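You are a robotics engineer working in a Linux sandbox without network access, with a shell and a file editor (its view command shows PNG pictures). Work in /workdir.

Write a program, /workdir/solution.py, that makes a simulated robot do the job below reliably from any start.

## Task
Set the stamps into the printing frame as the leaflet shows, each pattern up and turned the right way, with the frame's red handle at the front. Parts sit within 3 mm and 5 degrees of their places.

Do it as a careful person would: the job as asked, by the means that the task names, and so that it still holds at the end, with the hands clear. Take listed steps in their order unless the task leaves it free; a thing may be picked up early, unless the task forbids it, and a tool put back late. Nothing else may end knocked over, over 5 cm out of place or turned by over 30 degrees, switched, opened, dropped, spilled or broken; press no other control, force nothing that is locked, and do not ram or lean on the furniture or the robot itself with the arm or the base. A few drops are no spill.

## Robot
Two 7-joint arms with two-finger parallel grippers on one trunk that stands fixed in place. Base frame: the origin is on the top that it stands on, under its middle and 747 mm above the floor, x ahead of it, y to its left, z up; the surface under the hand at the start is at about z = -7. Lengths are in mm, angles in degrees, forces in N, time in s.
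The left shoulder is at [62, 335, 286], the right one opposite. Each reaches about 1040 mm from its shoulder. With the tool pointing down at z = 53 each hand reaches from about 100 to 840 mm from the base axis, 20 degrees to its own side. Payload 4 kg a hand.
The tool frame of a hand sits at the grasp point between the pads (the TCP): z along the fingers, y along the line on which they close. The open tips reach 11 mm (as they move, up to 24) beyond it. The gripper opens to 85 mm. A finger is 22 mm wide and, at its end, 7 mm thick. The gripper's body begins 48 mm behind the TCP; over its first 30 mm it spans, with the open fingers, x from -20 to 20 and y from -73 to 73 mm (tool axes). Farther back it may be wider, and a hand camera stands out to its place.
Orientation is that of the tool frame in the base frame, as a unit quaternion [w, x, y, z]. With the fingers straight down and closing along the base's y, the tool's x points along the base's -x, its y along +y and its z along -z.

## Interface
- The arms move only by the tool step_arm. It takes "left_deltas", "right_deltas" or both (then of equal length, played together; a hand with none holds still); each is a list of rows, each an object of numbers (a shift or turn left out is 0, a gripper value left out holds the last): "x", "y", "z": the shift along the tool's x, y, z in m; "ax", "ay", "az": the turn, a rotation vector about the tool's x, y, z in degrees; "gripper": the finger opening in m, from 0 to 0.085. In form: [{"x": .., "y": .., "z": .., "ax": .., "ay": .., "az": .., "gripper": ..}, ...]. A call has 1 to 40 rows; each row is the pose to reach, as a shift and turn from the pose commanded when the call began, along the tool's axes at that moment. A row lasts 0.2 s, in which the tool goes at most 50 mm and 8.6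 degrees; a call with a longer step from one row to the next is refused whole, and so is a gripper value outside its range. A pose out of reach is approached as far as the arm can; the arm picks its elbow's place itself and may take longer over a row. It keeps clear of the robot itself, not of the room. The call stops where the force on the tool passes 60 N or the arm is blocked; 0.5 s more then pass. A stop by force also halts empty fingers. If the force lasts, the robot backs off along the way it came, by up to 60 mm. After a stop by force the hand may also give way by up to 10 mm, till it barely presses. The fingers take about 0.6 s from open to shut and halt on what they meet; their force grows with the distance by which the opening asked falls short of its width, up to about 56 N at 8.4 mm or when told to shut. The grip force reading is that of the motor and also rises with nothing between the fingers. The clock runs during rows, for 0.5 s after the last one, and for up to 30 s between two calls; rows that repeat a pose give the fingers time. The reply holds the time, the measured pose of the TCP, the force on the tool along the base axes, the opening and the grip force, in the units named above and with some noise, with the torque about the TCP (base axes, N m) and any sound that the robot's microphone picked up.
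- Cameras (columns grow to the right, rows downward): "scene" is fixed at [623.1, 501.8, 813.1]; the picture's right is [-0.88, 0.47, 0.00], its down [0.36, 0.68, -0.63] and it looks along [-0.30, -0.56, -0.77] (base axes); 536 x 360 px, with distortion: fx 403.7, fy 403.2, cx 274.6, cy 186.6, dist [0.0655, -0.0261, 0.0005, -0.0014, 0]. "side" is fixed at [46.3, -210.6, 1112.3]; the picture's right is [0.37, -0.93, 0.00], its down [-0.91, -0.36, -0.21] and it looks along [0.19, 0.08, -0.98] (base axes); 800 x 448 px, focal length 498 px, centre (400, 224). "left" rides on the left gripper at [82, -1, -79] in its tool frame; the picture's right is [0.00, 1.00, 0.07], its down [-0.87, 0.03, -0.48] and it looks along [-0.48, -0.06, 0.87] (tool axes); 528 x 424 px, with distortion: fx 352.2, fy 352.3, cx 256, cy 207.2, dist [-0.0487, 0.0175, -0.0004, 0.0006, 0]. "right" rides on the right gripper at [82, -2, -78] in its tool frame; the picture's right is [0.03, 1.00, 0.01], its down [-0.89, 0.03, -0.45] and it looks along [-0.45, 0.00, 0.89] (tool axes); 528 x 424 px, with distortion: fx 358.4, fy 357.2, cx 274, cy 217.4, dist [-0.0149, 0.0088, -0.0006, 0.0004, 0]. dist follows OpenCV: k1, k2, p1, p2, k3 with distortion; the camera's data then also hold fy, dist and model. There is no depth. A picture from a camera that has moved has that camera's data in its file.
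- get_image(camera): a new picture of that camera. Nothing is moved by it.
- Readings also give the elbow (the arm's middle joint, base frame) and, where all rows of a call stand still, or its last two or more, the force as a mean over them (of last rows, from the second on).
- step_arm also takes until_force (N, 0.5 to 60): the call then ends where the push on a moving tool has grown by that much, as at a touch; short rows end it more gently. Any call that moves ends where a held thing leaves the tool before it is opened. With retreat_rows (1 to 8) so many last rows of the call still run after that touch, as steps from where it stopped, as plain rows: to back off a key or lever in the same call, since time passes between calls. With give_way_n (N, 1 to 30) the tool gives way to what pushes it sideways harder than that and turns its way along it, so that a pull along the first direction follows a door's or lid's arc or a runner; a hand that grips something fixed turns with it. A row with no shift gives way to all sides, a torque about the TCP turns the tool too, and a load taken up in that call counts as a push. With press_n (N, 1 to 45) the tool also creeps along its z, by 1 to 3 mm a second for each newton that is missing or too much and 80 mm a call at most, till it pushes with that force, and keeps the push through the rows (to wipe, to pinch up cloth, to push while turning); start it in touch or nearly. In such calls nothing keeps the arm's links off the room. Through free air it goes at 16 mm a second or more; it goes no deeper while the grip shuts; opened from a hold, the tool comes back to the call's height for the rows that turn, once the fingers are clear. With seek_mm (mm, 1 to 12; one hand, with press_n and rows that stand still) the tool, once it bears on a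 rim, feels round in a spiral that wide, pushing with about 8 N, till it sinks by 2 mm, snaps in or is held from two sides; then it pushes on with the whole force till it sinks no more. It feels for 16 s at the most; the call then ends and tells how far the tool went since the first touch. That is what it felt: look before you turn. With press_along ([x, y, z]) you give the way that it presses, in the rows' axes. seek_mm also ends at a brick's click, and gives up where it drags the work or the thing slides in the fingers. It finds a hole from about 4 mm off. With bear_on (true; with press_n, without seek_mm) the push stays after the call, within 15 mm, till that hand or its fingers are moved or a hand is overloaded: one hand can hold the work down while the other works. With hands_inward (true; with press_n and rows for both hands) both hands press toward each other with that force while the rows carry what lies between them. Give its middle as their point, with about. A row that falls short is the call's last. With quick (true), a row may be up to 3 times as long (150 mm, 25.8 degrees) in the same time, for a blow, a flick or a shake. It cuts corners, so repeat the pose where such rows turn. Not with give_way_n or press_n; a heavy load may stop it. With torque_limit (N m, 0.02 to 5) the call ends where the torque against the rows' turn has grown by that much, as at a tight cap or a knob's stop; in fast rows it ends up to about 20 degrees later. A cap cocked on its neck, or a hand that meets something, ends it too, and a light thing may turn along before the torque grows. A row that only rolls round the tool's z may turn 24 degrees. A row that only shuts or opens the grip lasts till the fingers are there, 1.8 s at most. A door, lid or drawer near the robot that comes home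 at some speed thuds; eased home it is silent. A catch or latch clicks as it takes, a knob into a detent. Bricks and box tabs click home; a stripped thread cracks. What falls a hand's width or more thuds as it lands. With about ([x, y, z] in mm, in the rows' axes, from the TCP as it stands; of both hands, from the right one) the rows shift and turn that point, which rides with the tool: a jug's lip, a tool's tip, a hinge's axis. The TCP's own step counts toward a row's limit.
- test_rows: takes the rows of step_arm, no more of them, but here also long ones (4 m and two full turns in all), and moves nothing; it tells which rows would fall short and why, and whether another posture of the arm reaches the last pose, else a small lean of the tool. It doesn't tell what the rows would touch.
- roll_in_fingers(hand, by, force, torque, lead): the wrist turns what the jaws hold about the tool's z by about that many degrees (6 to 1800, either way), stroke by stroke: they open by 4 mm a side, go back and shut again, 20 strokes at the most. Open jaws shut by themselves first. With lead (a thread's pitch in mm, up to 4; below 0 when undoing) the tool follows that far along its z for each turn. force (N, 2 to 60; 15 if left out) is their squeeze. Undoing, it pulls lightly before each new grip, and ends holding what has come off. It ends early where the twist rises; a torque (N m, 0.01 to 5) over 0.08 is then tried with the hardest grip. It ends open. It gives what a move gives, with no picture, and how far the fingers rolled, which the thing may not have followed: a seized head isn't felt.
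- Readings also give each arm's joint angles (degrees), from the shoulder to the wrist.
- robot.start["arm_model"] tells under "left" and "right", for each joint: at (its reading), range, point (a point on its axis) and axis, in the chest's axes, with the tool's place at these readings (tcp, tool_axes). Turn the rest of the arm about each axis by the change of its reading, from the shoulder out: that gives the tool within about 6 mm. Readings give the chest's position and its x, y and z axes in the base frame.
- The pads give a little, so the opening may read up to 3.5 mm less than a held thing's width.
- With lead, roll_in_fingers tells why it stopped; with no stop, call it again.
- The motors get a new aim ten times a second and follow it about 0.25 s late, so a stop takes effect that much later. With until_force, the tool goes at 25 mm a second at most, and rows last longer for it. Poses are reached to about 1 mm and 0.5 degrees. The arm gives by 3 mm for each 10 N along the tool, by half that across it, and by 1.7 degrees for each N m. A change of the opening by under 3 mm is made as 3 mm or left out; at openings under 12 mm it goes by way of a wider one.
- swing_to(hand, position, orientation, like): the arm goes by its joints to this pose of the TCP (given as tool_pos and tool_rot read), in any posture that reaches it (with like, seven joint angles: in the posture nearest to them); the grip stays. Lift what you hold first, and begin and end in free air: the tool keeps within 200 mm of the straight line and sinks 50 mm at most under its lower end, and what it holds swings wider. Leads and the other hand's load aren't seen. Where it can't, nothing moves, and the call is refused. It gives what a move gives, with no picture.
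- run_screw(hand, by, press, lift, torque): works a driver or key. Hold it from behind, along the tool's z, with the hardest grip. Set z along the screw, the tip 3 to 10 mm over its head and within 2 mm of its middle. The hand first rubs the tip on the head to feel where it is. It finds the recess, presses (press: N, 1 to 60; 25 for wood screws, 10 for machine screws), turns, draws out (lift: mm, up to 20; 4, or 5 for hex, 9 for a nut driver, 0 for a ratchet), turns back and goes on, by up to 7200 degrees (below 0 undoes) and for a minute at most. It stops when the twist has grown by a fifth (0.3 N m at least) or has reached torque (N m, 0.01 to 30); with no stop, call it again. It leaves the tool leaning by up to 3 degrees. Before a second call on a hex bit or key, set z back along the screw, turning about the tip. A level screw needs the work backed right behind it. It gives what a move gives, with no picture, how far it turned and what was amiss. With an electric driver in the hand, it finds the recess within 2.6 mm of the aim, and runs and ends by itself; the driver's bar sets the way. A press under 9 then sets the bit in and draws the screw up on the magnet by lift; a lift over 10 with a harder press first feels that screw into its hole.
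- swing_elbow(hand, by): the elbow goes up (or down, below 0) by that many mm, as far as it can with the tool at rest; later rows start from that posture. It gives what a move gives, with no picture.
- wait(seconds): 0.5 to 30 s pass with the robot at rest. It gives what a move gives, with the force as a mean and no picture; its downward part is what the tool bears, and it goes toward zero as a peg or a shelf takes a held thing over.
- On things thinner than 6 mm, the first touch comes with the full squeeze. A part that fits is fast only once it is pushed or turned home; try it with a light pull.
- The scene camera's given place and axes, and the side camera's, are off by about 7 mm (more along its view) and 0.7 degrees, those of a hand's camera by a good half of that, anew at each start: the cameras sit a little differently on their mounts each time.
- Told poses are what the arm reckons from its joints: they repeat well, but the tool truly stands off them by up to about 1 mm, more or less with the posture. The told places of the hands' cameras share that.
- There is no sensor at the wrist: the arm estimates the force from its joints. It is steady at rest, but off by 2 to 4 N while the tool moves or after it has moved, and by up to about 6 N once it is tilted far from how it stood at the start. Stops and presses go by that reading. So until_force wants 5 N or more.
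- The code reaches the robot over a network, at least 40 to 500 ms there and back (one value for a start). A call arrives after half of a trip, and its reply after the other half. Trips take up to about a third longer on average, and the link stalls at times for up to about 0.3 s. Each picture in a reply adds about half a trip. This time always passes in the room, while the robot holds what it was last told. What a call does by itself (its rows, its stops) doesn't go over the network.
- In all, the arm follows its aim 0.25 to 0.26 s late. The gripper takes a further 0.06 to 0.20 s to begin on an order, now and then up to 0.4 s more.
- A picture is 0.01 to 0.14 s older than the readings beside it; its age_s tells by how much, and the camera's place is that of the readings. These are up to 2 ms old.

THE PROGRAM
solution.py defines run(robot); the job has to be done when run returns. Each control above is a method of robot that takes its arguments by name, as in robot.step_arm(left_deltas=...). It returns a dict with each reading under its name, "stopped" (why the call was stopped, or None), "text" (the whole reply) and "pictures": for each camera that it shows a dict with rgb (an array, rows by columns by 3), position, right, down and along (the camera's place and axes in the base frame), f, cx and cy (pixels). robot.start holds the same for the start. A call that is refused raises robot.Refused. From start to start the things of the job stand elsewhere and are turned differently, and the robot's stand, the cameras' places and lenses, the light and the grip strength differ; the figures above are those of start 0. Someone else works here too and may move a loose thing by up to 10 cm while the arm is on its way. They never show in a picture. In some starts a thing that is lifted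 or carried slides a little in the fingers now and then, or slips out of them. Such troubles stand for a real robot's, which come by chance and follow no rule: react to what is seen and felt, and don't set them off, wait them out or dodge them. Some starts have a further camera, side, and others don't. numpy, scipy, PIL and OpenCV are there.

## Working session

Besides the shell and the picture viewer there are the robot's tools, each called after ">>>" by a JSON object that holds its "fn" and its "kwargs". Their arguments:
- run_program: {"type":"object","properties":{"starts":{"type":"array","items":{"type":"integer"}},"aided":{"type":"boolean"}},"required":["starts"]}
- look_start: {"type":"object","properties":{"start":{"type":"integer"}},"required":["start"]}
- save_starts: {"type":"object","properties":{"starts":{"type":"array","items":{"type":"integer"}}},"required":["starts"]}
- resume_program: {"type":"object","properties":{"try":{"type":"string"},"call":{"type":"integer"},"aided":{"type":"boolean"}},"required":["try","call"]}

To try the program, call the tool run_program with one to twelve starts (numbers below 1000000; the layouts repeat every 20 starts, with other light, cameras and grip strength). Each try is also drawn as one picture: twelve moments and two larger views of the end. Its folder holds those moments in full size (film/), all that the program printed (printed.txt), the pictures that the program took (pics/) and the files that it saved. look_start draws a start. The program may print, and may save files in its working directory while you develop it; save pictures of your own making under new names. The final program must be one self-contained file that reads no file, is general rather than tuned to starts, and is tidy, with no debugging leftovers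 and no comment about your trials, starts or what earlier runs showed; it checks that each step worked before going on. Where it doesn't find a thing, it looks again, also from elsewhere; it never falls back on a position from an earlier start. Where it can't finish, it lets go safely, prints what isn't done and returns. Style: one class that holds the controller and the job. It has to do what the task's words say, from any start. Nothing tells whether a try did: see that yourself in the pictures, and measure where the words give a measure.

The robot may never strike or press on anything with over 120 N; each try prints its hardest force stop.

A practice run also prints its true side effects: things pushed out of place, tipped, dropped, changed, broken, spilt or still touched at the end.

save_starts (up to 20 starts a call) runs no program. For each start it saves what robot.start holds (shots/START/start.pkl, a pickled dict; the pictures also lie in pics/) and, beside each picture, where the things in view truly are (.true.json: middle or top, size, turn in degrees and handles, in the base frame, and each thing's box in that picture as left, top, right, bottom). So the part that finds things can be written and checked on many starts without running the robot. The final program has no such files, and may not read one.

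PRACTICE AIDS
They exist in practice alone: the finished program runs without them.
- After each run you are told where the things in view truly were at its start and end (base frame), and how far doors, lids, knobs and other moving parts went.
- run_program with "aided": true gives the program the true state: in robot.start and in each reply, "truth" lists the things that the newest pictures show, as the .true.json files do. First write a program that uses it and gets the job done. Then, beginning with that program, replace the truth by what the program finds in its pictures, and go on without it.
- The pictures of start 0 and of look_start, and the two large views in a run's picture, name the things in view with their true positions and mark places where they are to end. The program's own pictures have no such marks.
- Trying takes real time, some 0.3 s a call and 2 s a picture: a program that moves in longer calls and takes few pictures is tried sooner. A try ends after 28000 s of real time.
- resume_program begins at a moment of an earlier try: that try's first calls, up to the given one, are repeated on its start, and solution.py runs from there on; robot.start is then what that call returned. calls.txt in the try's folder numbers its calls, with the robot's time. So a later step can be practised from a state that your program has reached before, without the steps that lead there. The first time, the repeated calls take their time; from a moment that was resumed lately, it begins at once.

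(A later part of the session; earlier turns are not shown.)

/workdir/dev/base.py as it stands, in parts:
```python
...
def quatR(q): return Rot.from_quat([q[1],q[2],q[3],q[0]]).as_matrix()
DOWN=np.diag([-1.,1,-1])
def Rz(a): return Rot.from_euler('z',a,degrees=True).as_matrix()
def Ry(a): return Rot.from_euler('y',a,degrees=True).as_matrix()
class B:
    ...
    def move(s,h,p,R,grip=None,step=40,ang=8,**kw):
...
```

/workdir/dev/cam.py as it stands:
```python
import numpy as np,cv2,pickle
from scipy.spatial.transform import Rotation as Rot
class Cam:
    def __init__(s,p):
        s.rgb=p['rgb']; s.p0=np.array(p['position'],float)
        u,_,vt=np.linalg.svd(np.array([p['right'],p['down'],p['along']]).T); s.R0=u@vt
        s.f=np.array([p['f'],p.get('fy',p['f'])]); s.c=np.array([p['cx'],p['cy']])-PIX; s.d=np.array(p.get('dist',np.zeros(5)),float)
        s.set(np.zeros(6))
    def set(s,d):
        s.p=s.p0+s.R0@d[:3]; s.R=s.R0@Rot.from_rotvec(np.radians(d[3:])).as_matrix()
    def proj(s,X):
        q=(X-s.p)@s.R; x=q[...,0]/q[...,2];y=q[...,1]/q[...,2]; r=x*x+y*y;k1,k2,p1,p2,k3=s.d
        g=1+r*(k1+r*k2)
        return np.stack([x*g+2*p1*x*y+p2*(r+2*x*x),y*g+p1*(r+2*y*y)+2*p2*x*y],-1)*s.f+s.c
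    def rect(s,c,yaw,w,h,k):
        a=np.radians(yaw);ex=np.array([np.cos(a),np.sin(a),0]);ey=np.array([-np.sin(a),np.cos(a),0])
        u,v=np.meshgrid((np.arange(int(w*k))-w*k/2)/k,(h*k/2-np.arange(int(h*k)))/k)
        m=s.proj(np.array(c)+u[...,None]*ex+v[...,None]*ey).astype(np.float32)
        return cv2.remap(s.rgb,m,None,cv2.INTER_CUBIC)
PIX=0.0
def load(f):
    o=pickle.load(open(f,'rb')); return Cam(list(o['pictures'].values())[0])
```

View /workdir/tmp/a.png

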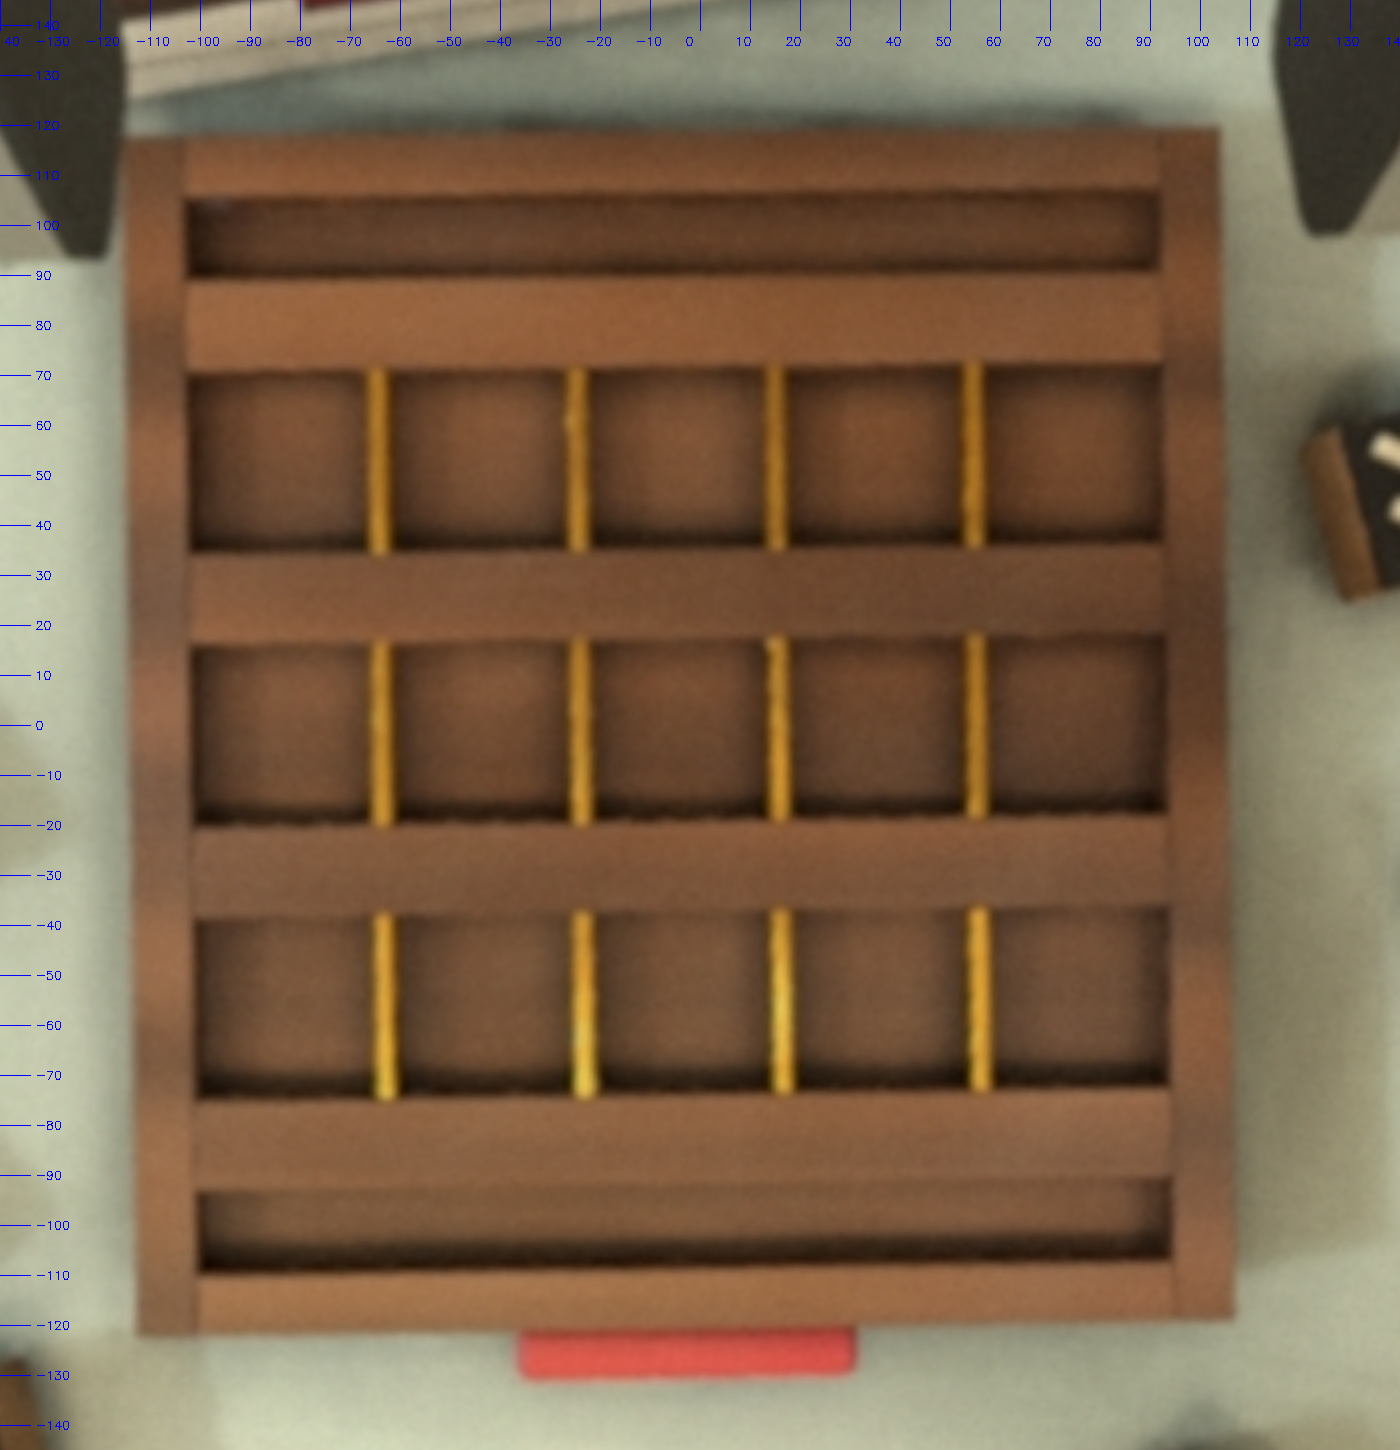

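View /workdir/tmp/b.png

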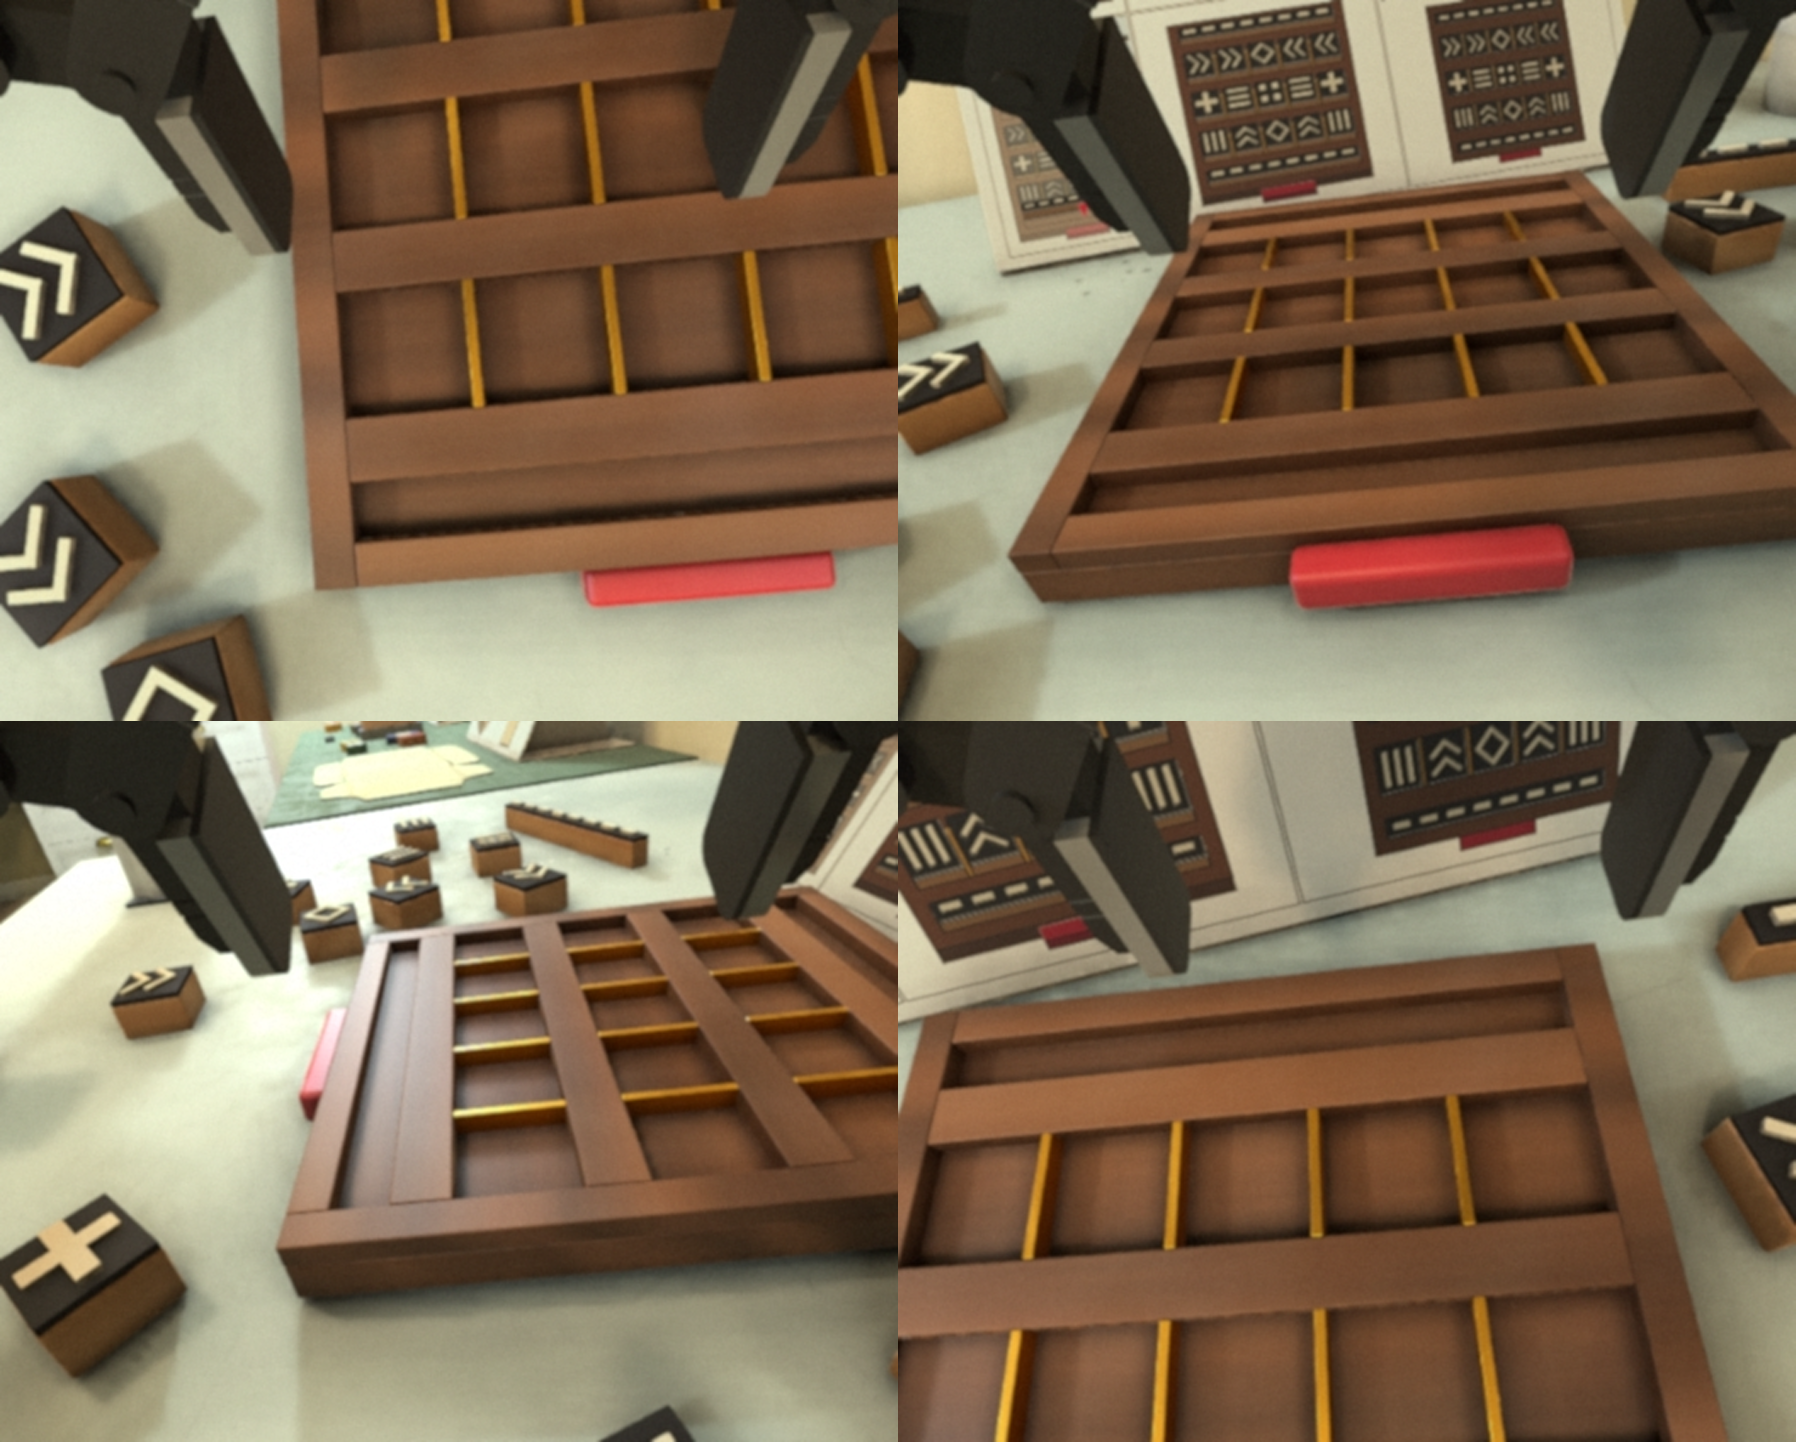

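```bash
cd /workdir; cat > dev/t3.py <<'E'
import json,numpy as np
from cam import *
rel=[]
for s in range(20):
    t=json.load(open(f'shots/{s}/pics/000_scene.true.json'))['things']
    c=np.array([x['centre'][:2] for x in t[1:]])
    dl=np.linalg.norm(c-[60,330],axis=1);dr=np.linalg.norm(c-[60,-330],axis=1)
    D=np.linalg.norm(c[:,None]-c,axis=2)+999*np.eye(len(c))
    a=np.radians(t[0]['yaw']);R=np.array([[np.cos(a),-np.sin(a)],[np.sin(a),np.cos(a)]])
    r=(c-t[0]['centre'][:2])@R; rel.append(r)
    print(s,'mind',D.min().round(),[(tuple(int(v) for v in c[i]),int(dl[i]),int(dr[i])) for i in range(len(c)) if (min(dl[i],dr[i])<250 and max(dl[i],dr[i])>600) or min(dl[i],dr[i])>680 or min(dl[i],dr[i])<150 or np.hypot(*c[i])<130])
rel=np.vstack(rel);print(rel.min(0),rel.max(0))
C=[load(f'runs/005_start17/a{i:02d}.pkl') for i in range(27)]
T=json.load(open(f'shots/17/pics/000_scene.true.json'))['things']
rows=[]
for nm in ['chevron','diamond','cross','bar','dot']:
    L=[]
    for t in T:
        if t['name'].startswith(nm):
            P=np.array(t['centre'][:2]+[22.5])
            for i,c in enumerate(C):
                q=(P-c.p)@c.R
                if q[2]<30: continue
                uv=c.proj(P)
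                if 60<uv[0]<470 and 50<uv[1]<300: d=np.linalg.norm(q); L.append((d*d/(c.p[2]-22),i,P,t['yaw']))
    L.sort(key=lambda x:x[0])
    im=[C[i].rect(P,y,50,50,6) for _,i,P,y in L[:5]]
    rows.append(np.hstack(im+[np.zeros((300,300,3),np.uint8)]*(5-len(im))))
cv2.imwrite('tmp/a.png',np.vstack(rows)[:,:,::-1])
E
python3 dev/t3.py
```

```text
0 mind 65.0 [((283, -341), 707, 223), ((281, -236), 607, 240)]
1 mind 59.0 [((162, -277), 615, 114), ((227, 304), 169, 655), ((292, -376), 743, 236), ((224, -302), 652, 166), ((76, -97), 427, 233)]
2 mind 62.0 [((771, -6), 786, 781), ((746, -215), 876, 695), ((709, -4), 729, 726), ((803, -175), 898, 758)]
3 mind 59.0 [((150, -277), 613, 104), ((152, 265), 112, 602), ((155, -402), 738, 119), ((278, -337), 701, 218), ((262, -280), 642, 208)]
4 mind 58.0 [((175, -291), 631, 121), ((302, -274), 650, 248), ((260, -337), 696, 200), ((67, -235), 565, 95), ((223, 312), 163, 662)]
5 mind 68.0 [((156, -275), 612, 110), ((192, 293), 137, 636), ((110, 201), 138, 533)]
6 mind 61.0 [((91, -57), 388, 274), ((269, 270), 217, 635), ((294, 379), 239, 746), ((237, -339), 692, 177), ((139, 248), 113, 583), ((170, -239), 579, 142)]
7 mind 62.0 [((133, -222), 556, 130), ((82, 235), 97, 565), ((140, 292), 88, 627)]
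8 mind 63.0 [((133, -203), 537, 146), ((155, -371), 707, 103), ((298, -372), 741, 241), ((223, -309), 659, 164), ((222, -381), 729, 169)]
9 mind 61.0 [((67, 211), 119, 541), ((189, 307), 131, 649), ((237, -275), 630, 185), ((173, -247), 587, 140)]
10 mind 59.0 [((273, 250), 227, 617), ((227, -357), 707, 169), ((139, 257), 107, 592), ((149, -253), 589, 117), ((201, -281), 627, 149)]
11 mind 59.0 [((164, 347), 105, 684), ((184, 258), 143, 600), ((132, 220), 131, 554)]
12 mind 77.0 [((229, 283), 175, 635), ((196, -365), 708, 140)]
13 mind 64.0 [((88, -35), 366, 296), ((146, -312), 647, 87), ((303, -326), 699, 243), ((282, 236), 241, 607), ((107, -206), 538, 132), ((262, -268), 631, 211)]
14 mind 62.0 [((52, -218), 548, 112), ((159, -330), 667, 99), ((221, 303), 163, 653), ((298, -329), 700, 238), ((237, -314), 667, 177)]
15 mind 57.0 [((240, -262), 618, 192), ((112, 252), 93, 584), ((260, -352), 710, 201), ((279, 320), 219, 685), ((212, 293), 156, 641)]
16 mind 62.0 [((119, -261), 593, 90), ((261, -289), 650, 205), ((154, 359), 98, 695), ((232, 312), 172, 664), ((160, 297), 105, 634)]
17 mind 59.0 [((173, -295), 635, 118), ((262, 247), 218, 611), ((270, 351), 211, 712)]
18 mind 57.0 [((290, -336), 704, 230), ((288, 259), 238, 631), ((76, 190), 140, 520), ((172, -291), 631, 118), ((142, -214), 550, 142), ((283, -257), 627, 234)]
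19 mind 55.0 [((126, 261), 95, 594), ((225, 340), 165, 690), ((174, -305), 645, 116), ((259, -257), 619, 211), ((293, -373), 740, 236), ((120, -230), 563, 116)]
[-407.96789839 -265.65971167] [373.73638668 206.14415363]
```

View /workdir/tmp/a.png

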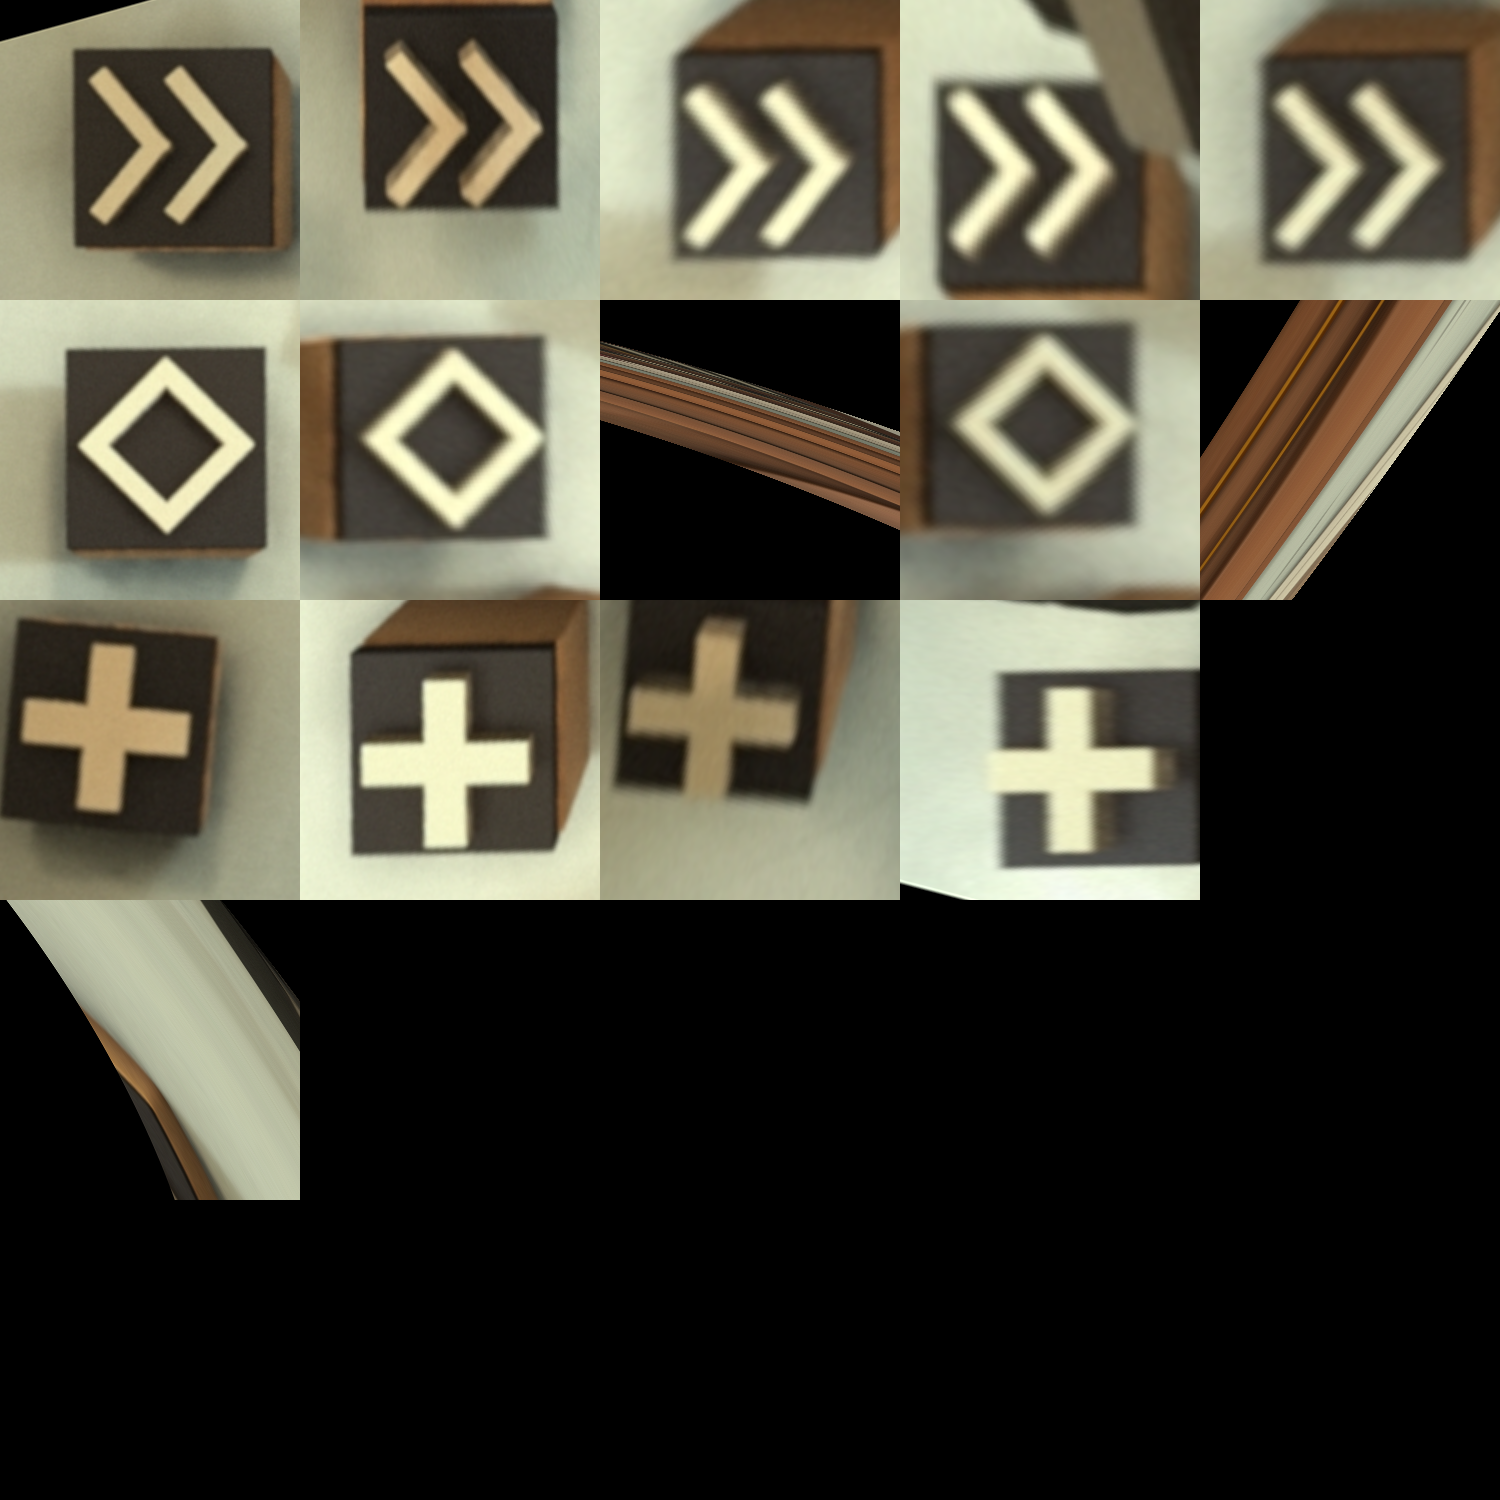

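```bash
cd /workdir; cat dev/base.py > solution.py; cat >> solution.py <<'E'
def run(robot):
    b=B(robot)
    T=robot.start['truth']
    n=0
    def pic(h):
        nonlocal n
        o=b.r.get_image(camera=h); o['last']=b.last
        pickle.dump(o,open(f'a{n:02d}.pkl','wb')); n+=1
    def err(h,tag=''):
        o=b.last; p,R=b.cmd[h]
        print('   err',tag,np.round(np.array(o[h+'_tool_pos'])-p,2),np.round(Rot.from_matrix(quatR(o[h+'_tool_rot'])@R.T).as_rotvec(degrees=True),2),o[h+'_contact_force'],o[h+'_elbow'],o[h+'_grip_force'])
    def wait(h,t):
        b.last=robot.wait(seconds=t); err(h,'wait')
    def above(h,c):
        R=Ry(20)@DOWN
        b.move(h,np.array([c[0],c[1],17+150])-R@np.array([82,0,-80]),R); pic(h)
    b.move('left',[380,300,200],DOWN)
    above('left',[404,126]); above('left',[364,277]); above('left',[325,121]);
    b.move('left',[300,500,300],Rz(20)@DOWN)
    h='right'
    b.move(h,[400,-290,200],DOWN)
    above(h,[345,-245]); above(h,[426,-330]); above(h,[515,-335])
    R=Ry(20)@DOWN
    b.move(h,np.array([515,-335,220])-R@np.array([82,0,-80]),R); pic(h)
    for c,yaw in [([426,-330],-87),([345,-245],-136)]:
        R=Rz(yaw)@DOWN
        b.move(h,c+[100],R,grip=56); err(h); wait(h,.5); wait(h,1); pic(h)
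        b.move(h,c+[50],R); err(h)
        b.move(h,c+[28],R,until_force=8); err(h); wait(h,.5)
        b.move(h,c+[28],R,grip=25); err(h); pic(h)
        b.move(h,c+[80],R); err(h)
        R2=Rz(-93)@DOWN
        b.move(h,[372,-41,80],R2); err(h); pic(h); wait(h,.5);wait(h,1)
        b.move(h,[372,-41,60],R2); err(h); wait(h,.5); pic(h)
        for d in [(.3,0),(.6,0),(1.2,0),(1.2,.4),(1.2,1),(0,0)]:
            b.move(h,[372+d[0],-41+d[1],60],R2); err(h)
        b.move(h,[372,-41,60],Rz(.3)@R2); err(h)
        b.move(h,[372,-41,80],R2)
        b.move(h,c+[80],R)
        b.move(h,c+[40],R)
        o=b.move(h,c+[20],R,until_force=6); print(o['text'][:300]); err(h)
        if o['stopped']: b.cmd[h]=(np.array(o[h+'_tool_pos']),quatR(o[h+'_tool_rot']))
        wait(h,.5)
        b.move(h,b.cmd[h][0],b.cmd[h][1],grip=42); err(h)
        b.move(h,c+[100],R); err(h)
    R=Rz(-90)@DOWN
    b.move(h,[230,-130,60],R,grip=34)
    o=b.move(h,[230,-130,5],R,until_force=6); err(h)
    if o['stopped']: b.cmd[h]=(np.array(o[h+'_tool_pos']),quatR(o[h+'_tool_rot']))
    wait(h,.5)
    b.move(h,[230,-130,100],R); err(h)
    b.move(h,[372,-41,100],R); err(h)
    for y in (-135,-180,-225,-270):
        b.move(h,[372,-41,100],Rz(y)@DOWN); err(h); print([ (k,v) for k,v in b.last.items() if 'allow' in k or 'short' in k])
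    pic(h)
E
```

```text
(no output)
```

>>> {"fn": "run_program", "kwargs": {"starts": [0], "aided": true}}

```text
start 0: the program ran to its end; ended at 121 s after 89 calls; force stops 0; side effects: none; picture: runs/006_start0/film.png
truly, at the start (base frame, mm): printing frame middle [367.0, -41.0, 4.0], turned -93.0 degrees; chevron stamp middle [325.0, 121.0, 5.0], turned -180.0 degrees; chevron stamp middle [385.0, 214.0, 5.0], turned 147.0 degrees; diamond stamp middle [293.0, 205.0, 5.0], turned 80.0 degrees; chevron stamp middle [132.0, -21.0, 5.0], turned 159.0 degrees; chevron stamp middle [283.0, -341.0, 5.0], turned -88.0 degrees; cross stamp middle [352.0, -350.0, 5.0], turned -166.0 degrees; bar stamp middle [133.0, 156.0, 5.0], turned 175.0 degrees; dot stamp middle [345.0, -245.0, 5.0], turned -136.0 degrees; bar stamp middle [305.0, -412.0, 5.0], turned 8.0 degrees; cross stamp middle [426.0, -330.0, 5.0], turned 3.0 degrees; bar stamp middle [404.0, 126.0, 5.0], turned -50.0 degrees; chevron stamp middle [281.0, -236.0, 5.0], turned -38.0 degrees; diamond stamp middle [364.0, 277.0, 5.0], turned 88.0 degrees; chevron stamp middle [451.0, -223.0, 5.0], turned -10.0 degrees; bar stamp middle [220.0, 155.0, 5.0], turned 176.0 degrees
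truly, at the end (base frame, mm): printing frame middle [367.0, -41.0, 4.0], turned -93.0 degrees; chevron stamp middle [325.0, 121.0, 5.0], turned -180.0 degrees; chevron stamp middle [385.0, 214.0, 5.0], turned 147.0 degrees; diamond stamp middle [293.0, 205.0, 5.0], turned 80.0 degrees; chevron stamp middle [132.0, -21.0, 5.0], turned 159.0 degrees; chevron stamp middle [283.0, -341.0, 5.0], turned -88.0 degrees; cross stamp middle [352.0, -350.0, 5.0], turned -166.0 degrees; bar stamp middle [133.0, 156.0, 5.0], turned 175.0 degrees; dot stamp middle [345.0, -245.0, 5.0], turned -136.0 degrees; bar stamp middle [305.0, -412.0, 5.0], turned 8.0 degrees; cross stamp middle [427.0, -331.0, 5.0], turned 3.0 degrees; bar stamp middle [404.0, 126.0, 5.0], turned -50.0 degrees; chevron stamp middle [281.0, -236.0, 5.0], turned -38.0 degrees; diamond stamp middle [364.0, 277.0, 5.0], turned 88.0 degrees; chevron stamp middle [451.0, -223.0, 5.0], turned -10.0 degrees; bar stamp middle [220.0, 155.0, 5.0], turned 176.0 degrees
 -1.2, -0.7] 42.2 102.6
   err  [ 0.2  0.1 -0.1] [0. 0. 0.] [-1.4, -1.2, -0.7] [296.1, -339.0, 634.0] 0.0
right [ 345. -245.  100.] -> [345.2, -244.7, 100.3] None [-13.9, 25.1, -39.3, 129.3, 28.8, 34.3, -3.0] [-1.6, -2.1, -1.4] 42.2 103.8
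   err  [0.2 0.3 0.3] [-0.15  0.06  0.16] [-1.6, -2.1, -1.4] [228.0, -378.8, 668.0] 0.0
right [ 230. -130.   60.] -> [229.6, -129.9, 59.7] None [20.3, 30.3, -38.9, 137.9, 47.7, 25.6, -9.9] [0.4, -2.3, -2.4] 34.0 105.8
right [ 230. -130.    5.] -> [230.5, -129.1, 38.9] stopped in row 2 (right hand): the force on the tool changed by as much as was asked; the commanded pose now lies on the row's line, as far along as the tool got [24.8, 33.2, -33.0, 139.0, 56.0, 21.2, -17.5] [0.1, -1.4, -1.4] 34.0 107.7
   err  [ 0.5  0.9 33.9] [-0.08  0.08 -0.16] [0.1, -1.4, -1.4] [269.1, -240.0, 639.9] 0.2
   err wait [0. 0. 0.] [0. 0. 0.] [0.0, -1.3, -1.7] [269.7, -240.9, 640.0] 0.1
right [ 230. -130.  100.] -> [229.5, -130.3, 99.5] None [9.6, 25.4, -51.4, 135.3, 37.2, 33.9, -0.3] [0.0, -1.2, -1.8] 34.0 110.2
   err  [-0.5 -0.3 -0.5] [-0.08 -0.08 -0.  ] [0.0, -1.2, -1.8] [234.9, -308.0, 667.9] 0.1
right [372. -41. 100.] -> [371.3, -41.4, 99.3] None [11.6, 41.3, -47.9, 106.1, 39.0, 51.0, 11.4] [0.7, -1.3, -1.0] 34.0 112.0
   err  [-0.7 -0.4 -0.7] [-0.16  0.32 -0.  ] [0.7, -1.3, -1.0] [330.0, -282.2, 605.0] 0.2
right [372. -41. 100.] -> [371.7, -40.9, 99.1] None [18.7, 36.8, -35.4, 106.4, 28.5, 46.1, -23.8] [1.2, -0.1, -0.8] 34.0 113.9
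   err  [-0.3  0.1 -0.9] [0.02 0.26 0.18] [1.2, -0.1, -0.8] [298.1, -256.2, 625.1] 0.0
[("right joints allow a turn about the tool's z of", [240.0, -240.0])]
right [372. -41. 100.] -> [371.7, -41.3, 99.6] None [26.2, 33.8, -23.5, 106.9, 18.5, 43.2, -59.9] [-1.3, -2.0, -2.4] 34.0 116.0
   err  [-0.3 -0.3 -0.4] [ 0.11  0.23 -0.  ] [-1.3, -2.0, -2.4] [271.1, -232.9, 637.0] 0.1
[("right joints allow a turn about the tool's z of", [190.0, -280.0])]
right [372. -41. 100.] -> [371.3, -40.7, 99.9] None [35.3, 31.7, -10.2, 107.5, 7.8, 41.3, -94.9] [1.2, -1.0, -1.8] 34.0 118.0
   err  [-0.7  0.3 -0.1] [ 0.26  0.02 -0.03] [1.2, -1.0, -1.8] [243.1, -207.0, 643.8] 0.1
[("right joints allow a turn about the tool's z of", [150.0, -330.0])]
right [372. -41. 100.] -> [371.3, -40.9, 99.4] None [43.8, 31.2, 1.8, 107.6, -1.6, 41.3, -131.2] [-0.3, -1.3, -1.1] 34.0 120.1
   err  [-0.7  0.1 -0.6] [ 0.08  0.24 -0.16] [-0.3, -1.3, -1.1] [220.8, -183.1, 645.8] 0.0
[("right joints allow a turn about the tool's z of", [100.0, -360.0])]
```

```bash
cd /workdir; d=$(ls -d runs/* | tail -1); echo $d; sed -n '11,52p' $d/printed.txt | cut -c1-260
```

```text
runs/006_start0
right [ 426. -330.  100.] -> [425.9, -329.6, 99.4] None [-36.1, 37.1, -52.1, 117.3, 41.5, 46.1, 51.7] [0.2, -1.0, -2.0] 55.9 29.9
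   err  [-0.1  0.4 -0.6] [-0.08  0.08 -0.08] [0.2, -1.0, -2.0] [257.1, -483.0, 624.0] 0.0
   err wait [ 0.3  0.8 -0.8] [-0.    0.16 -0.08] [-0.2, -0.8, -1.9] [258.1, -484.0, 623.8] 0.0
   err wait [ 0.3  0.8 -0.8] [-0.    0.16 -0.08] [-0.2, -0.6, -2.1] [258.1, -484.0, 623.8] 0.0
right [ 426. -330.   50.] -> [426.6, -329.7, 50.6] None [-31.2, 41.9, -44.9, 119.6, 48.5, 39.0, 46.1] [0.0, -1.9, -1.7] 56.2 35.3
   err  [0.6 0.3 0.6] [-0.    0.16 -0.08] [0.0, -1.9, -1.7] [294.0, -480.0, 602.0] 0.0
right [ 426. -330.   28.] -> [426.3, -329.1, 28.0] None [-29.2, 44.5, -42.2, 120.4, 52.9, 36.2, 42.3] [2.0, -0.9, -0.7] 55.9 36.9
   err  [0.3 0.9 0. ] [-0.    0.16 -0.08] [2.0, -0.9, -0.7] [312.1, -478.8, 588.9] 0.1
   err wait [0.4 0.8 0.4] [-0.    0.16 -0.08] [1.9, -0.5, -0.7] [311.1, -479.1, 589.0] 0.0
right [ 426. -330.   28.] -> [426.4, -329.2, 28.5] None [-29.2, 44.5, -42.2, 120.4, 52.9, 36.1, 42.3] [1.8, -0.9, -0.4] 34.4 40.1
   err  [0.4 0.8 0.5] [-0.    0.16 -0.08] [1.8, -0.9, -0.4] [311.1, -479.1, 589.0] 55.0
right [ 426. -330.   80.] -> [426.8, -329.8, 80.7] None [-34.4, 39.2, -49.7, 118.1, 44.2, 43.6, 49.6] [0.6, -1.1, -2.4] 34.4 41.8
   err  [0.8 0.2 0.7] [-0.    0.16 -0.08] [0.6, -1.1, -2.4] [272.0, -484.0, 614.9] 55.2
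right [372. -41.  80.] -> [371.9, -40.1, 80.4] None [13.6, 42.4, -44.6, 107.2, 39.8, 47.5, 7.9] [0.4, -1.4, -1.4] 34.4 44.2
   err  [-0.1  0.9  0.4] [0.   0.16 0.  ] [0.4, -1.4, -1.4] [334.1, -271.1, 599.9] 55.3
   err wait [0.  0.2 0.2] [0.09 0.24 0.08] [0.5, -1.5, -1.2] [333.8, -272.1, 600.0] 54.9
   err wait [-0.1  0.2  0.2] [0.09 0.24 0.08] [0.3, -1.4, -1.3] [333.8, -272.1, 600.0] 55.5
right [372. -41.  60.] -> [372.1, -40.7, 60.5] None [14.7, 44.2, -42.6, 108.2, 41.8, 44.6, 6.4] [-1.6, -0.5, -1.2] 34.4 48.6
   err  [0.1 0.3 0.5] [0.09 0.24 0.08] [-1.6, -0.5, -1.2] [342.1, -263.0, 591.2] 55.7
   err wait [0.1 0.3 0.3] [0.09 0.24 0.08] [-1.5, -0.4, -0.9] [342.1, -263.0, 591.2] 55.0
right [372.3 -41.   60. ] -> [373.1, -41.3, 60.6] None [14.6, 44.2, -42.6, 108.1, 41.9, 44.6, 6.5] [-1.3, -1.0, -0.9] 34.4 51.1
   err  [ 0.8 -0.3  0.6] [0.09 0.24 0.  ] [-1.3, -1.0, -0.9] [343.1, -264.1, 590.9] 55.3
right [372.6 -41.   60. ] -> [373.0, -41.3, 60.5] None [14.6, 44.2, -42.6, 108.1, 41.9, 44.6, 6.5] [-1.2, -0.7, -1.0] 34.4 52.1
   err  [ 0.4 -0.3  0.5] [0.09 0.24 0.08] [-1.2, -0.7, -1.0] [343.1, -264.1, 590.9] 54.9
right [373.2 -41.   60. ] -> [373.0, -41.2, 60.5] None [14.6, 44.2, -42.6, 108.1, 41.9, 44.6, 6.5] [-1.4, -0.7, -1.0] 34.4 53.0
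   err  [-0.2 -0.2  0.5] [0.09 0.24 0.08] [-1.4, -0.7, -1.0] [343.1, -264.1, 590.9] 55.1
right [373.2 -40.6  60. ] -> [373.4, -40.4, 60.5] None [14.7, 44.3, -42.5, 107.9, 41.8, 44.7, 6.5] [-1.3, -1.1, -1.1] 34.4 54.1
   err  [0.2 0.2 0.5] [0.09 0.24 0.08] [-1.3, -1.1, -1.1] [343.1, -263.1, 590.0] 55.4
right [373.2 -40.   60. ] -> [373.5, -40.4, 60.6] None [14.7, 44.3, -42.5, 107.9, 41.8, 44.7, 6.6] [-1.6, -0.9, -1.2] 34.4 55.0
   err  [ 0.3 -0.4  0.6] [0.09 0.24 0.08] [-1.6, -0.9, -1.2] [343.1, -263.1, 590.0] 55.0
right [372. -41.  60.] -> [373.0, -41.2, 60.3] None [14.6, 44.2, -42.5, 108.1, 41.9, 44.6, 6.5] [-1.4, -1.1, -1.3] 34.4 56.0
   err  [ 1.  -0.2  0.3] [0.08 0.08 0.08] [-1.4, -1.1, -1.3] [343.0, -263.9, 590.9] 55.0
right [372. -41.  60.] -> [372.9, -41.1, 60.3] None [14.6, 44.2, -42.5, 108.1, 41.9, 44.6, 6.5] [-1.5, -1.2, -1.4] 34.4 56.9
   err  [ 0.9 -0.1  0.3] [ 0.09  0.24 -0.22] [-1.5, -1.2, -1.4] [342.9, -263.0, 590.1] 55.6
right [372. -41.  80.] -> [372.5, -41.3, 80.7] None [13.4, 42.2, -44.4, 107.3, 39.6, 47.3, 8.3] [-0.7, -1.6, -1.7] 34.4 58.0
right [ 426. -330.   80.] -> [426.6, -330.2, 80.5] None [-34.8, 39.3, -50.1, 118.2, 44.5, 43.7, 49.5] [0.6, -2.1, -1.7] 34.4 60.4
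right [ 426. -330.   40.] -> [427.0, -329.9, 40.5] None [-30.2, 43.1, -43.7, 120.0, 50.8, 37.7, 44.1] [0.4, -1.5, -1.0] 34.4 61.4
right [ 426. -330.   20.] -> [426.8, -330.1, 28.3] stopped in row 1 (right hand): the force on the tool changed by as much as was asked; the commanded pose now lies on the row's line, as far along as the tool got [-29.0, 44.3, -41.7, 120.4, 52.7, 35.9, 42.6] [
t: 63.0
left_tool_pos: [299.7, 499.9, 300.5]
left_tool_rot: [0.001, -0.175, 0.985, 0.001]
left_contact_force: [-1.2, 1.1, 0.4]
```

```bash
cd /workdir; cat > dev/t4.py <<'E'
from cam import *
C=[load(f'runs/006_start0/a{i:02d}.pkl') for i in range(16)]
f=lambda n:cv2.resize(C[n].rgb[:,:,::-1],None,fx=1.5,fy=1.5,interpolation=cv2.INTER_CUBIC)
cv2.imwrite('tmp/b.png',np.vstack([np.hstack([f(7),f(9)]),np.hstack([f(14),f(6)])]))
s=.955
L=[(0,[404,126],-50),(1,[364,277],88),(2,[325,121],180),(3,[345,-245],-136),(4,[426,-330],3)]
im=np.hstack([C[i].rect(c+[17],y,50*s,50*s,6.001/s) for i,c,y in L])
im2=C[6].rect([495,-330,17],100,250*s,60*s,6.001/s)
cv2.imwrite('tmp/a.png',np.vstack([im,im2])[:,:,::-1])
E
python3 dev/t4.py
```

```text
(no output)
```

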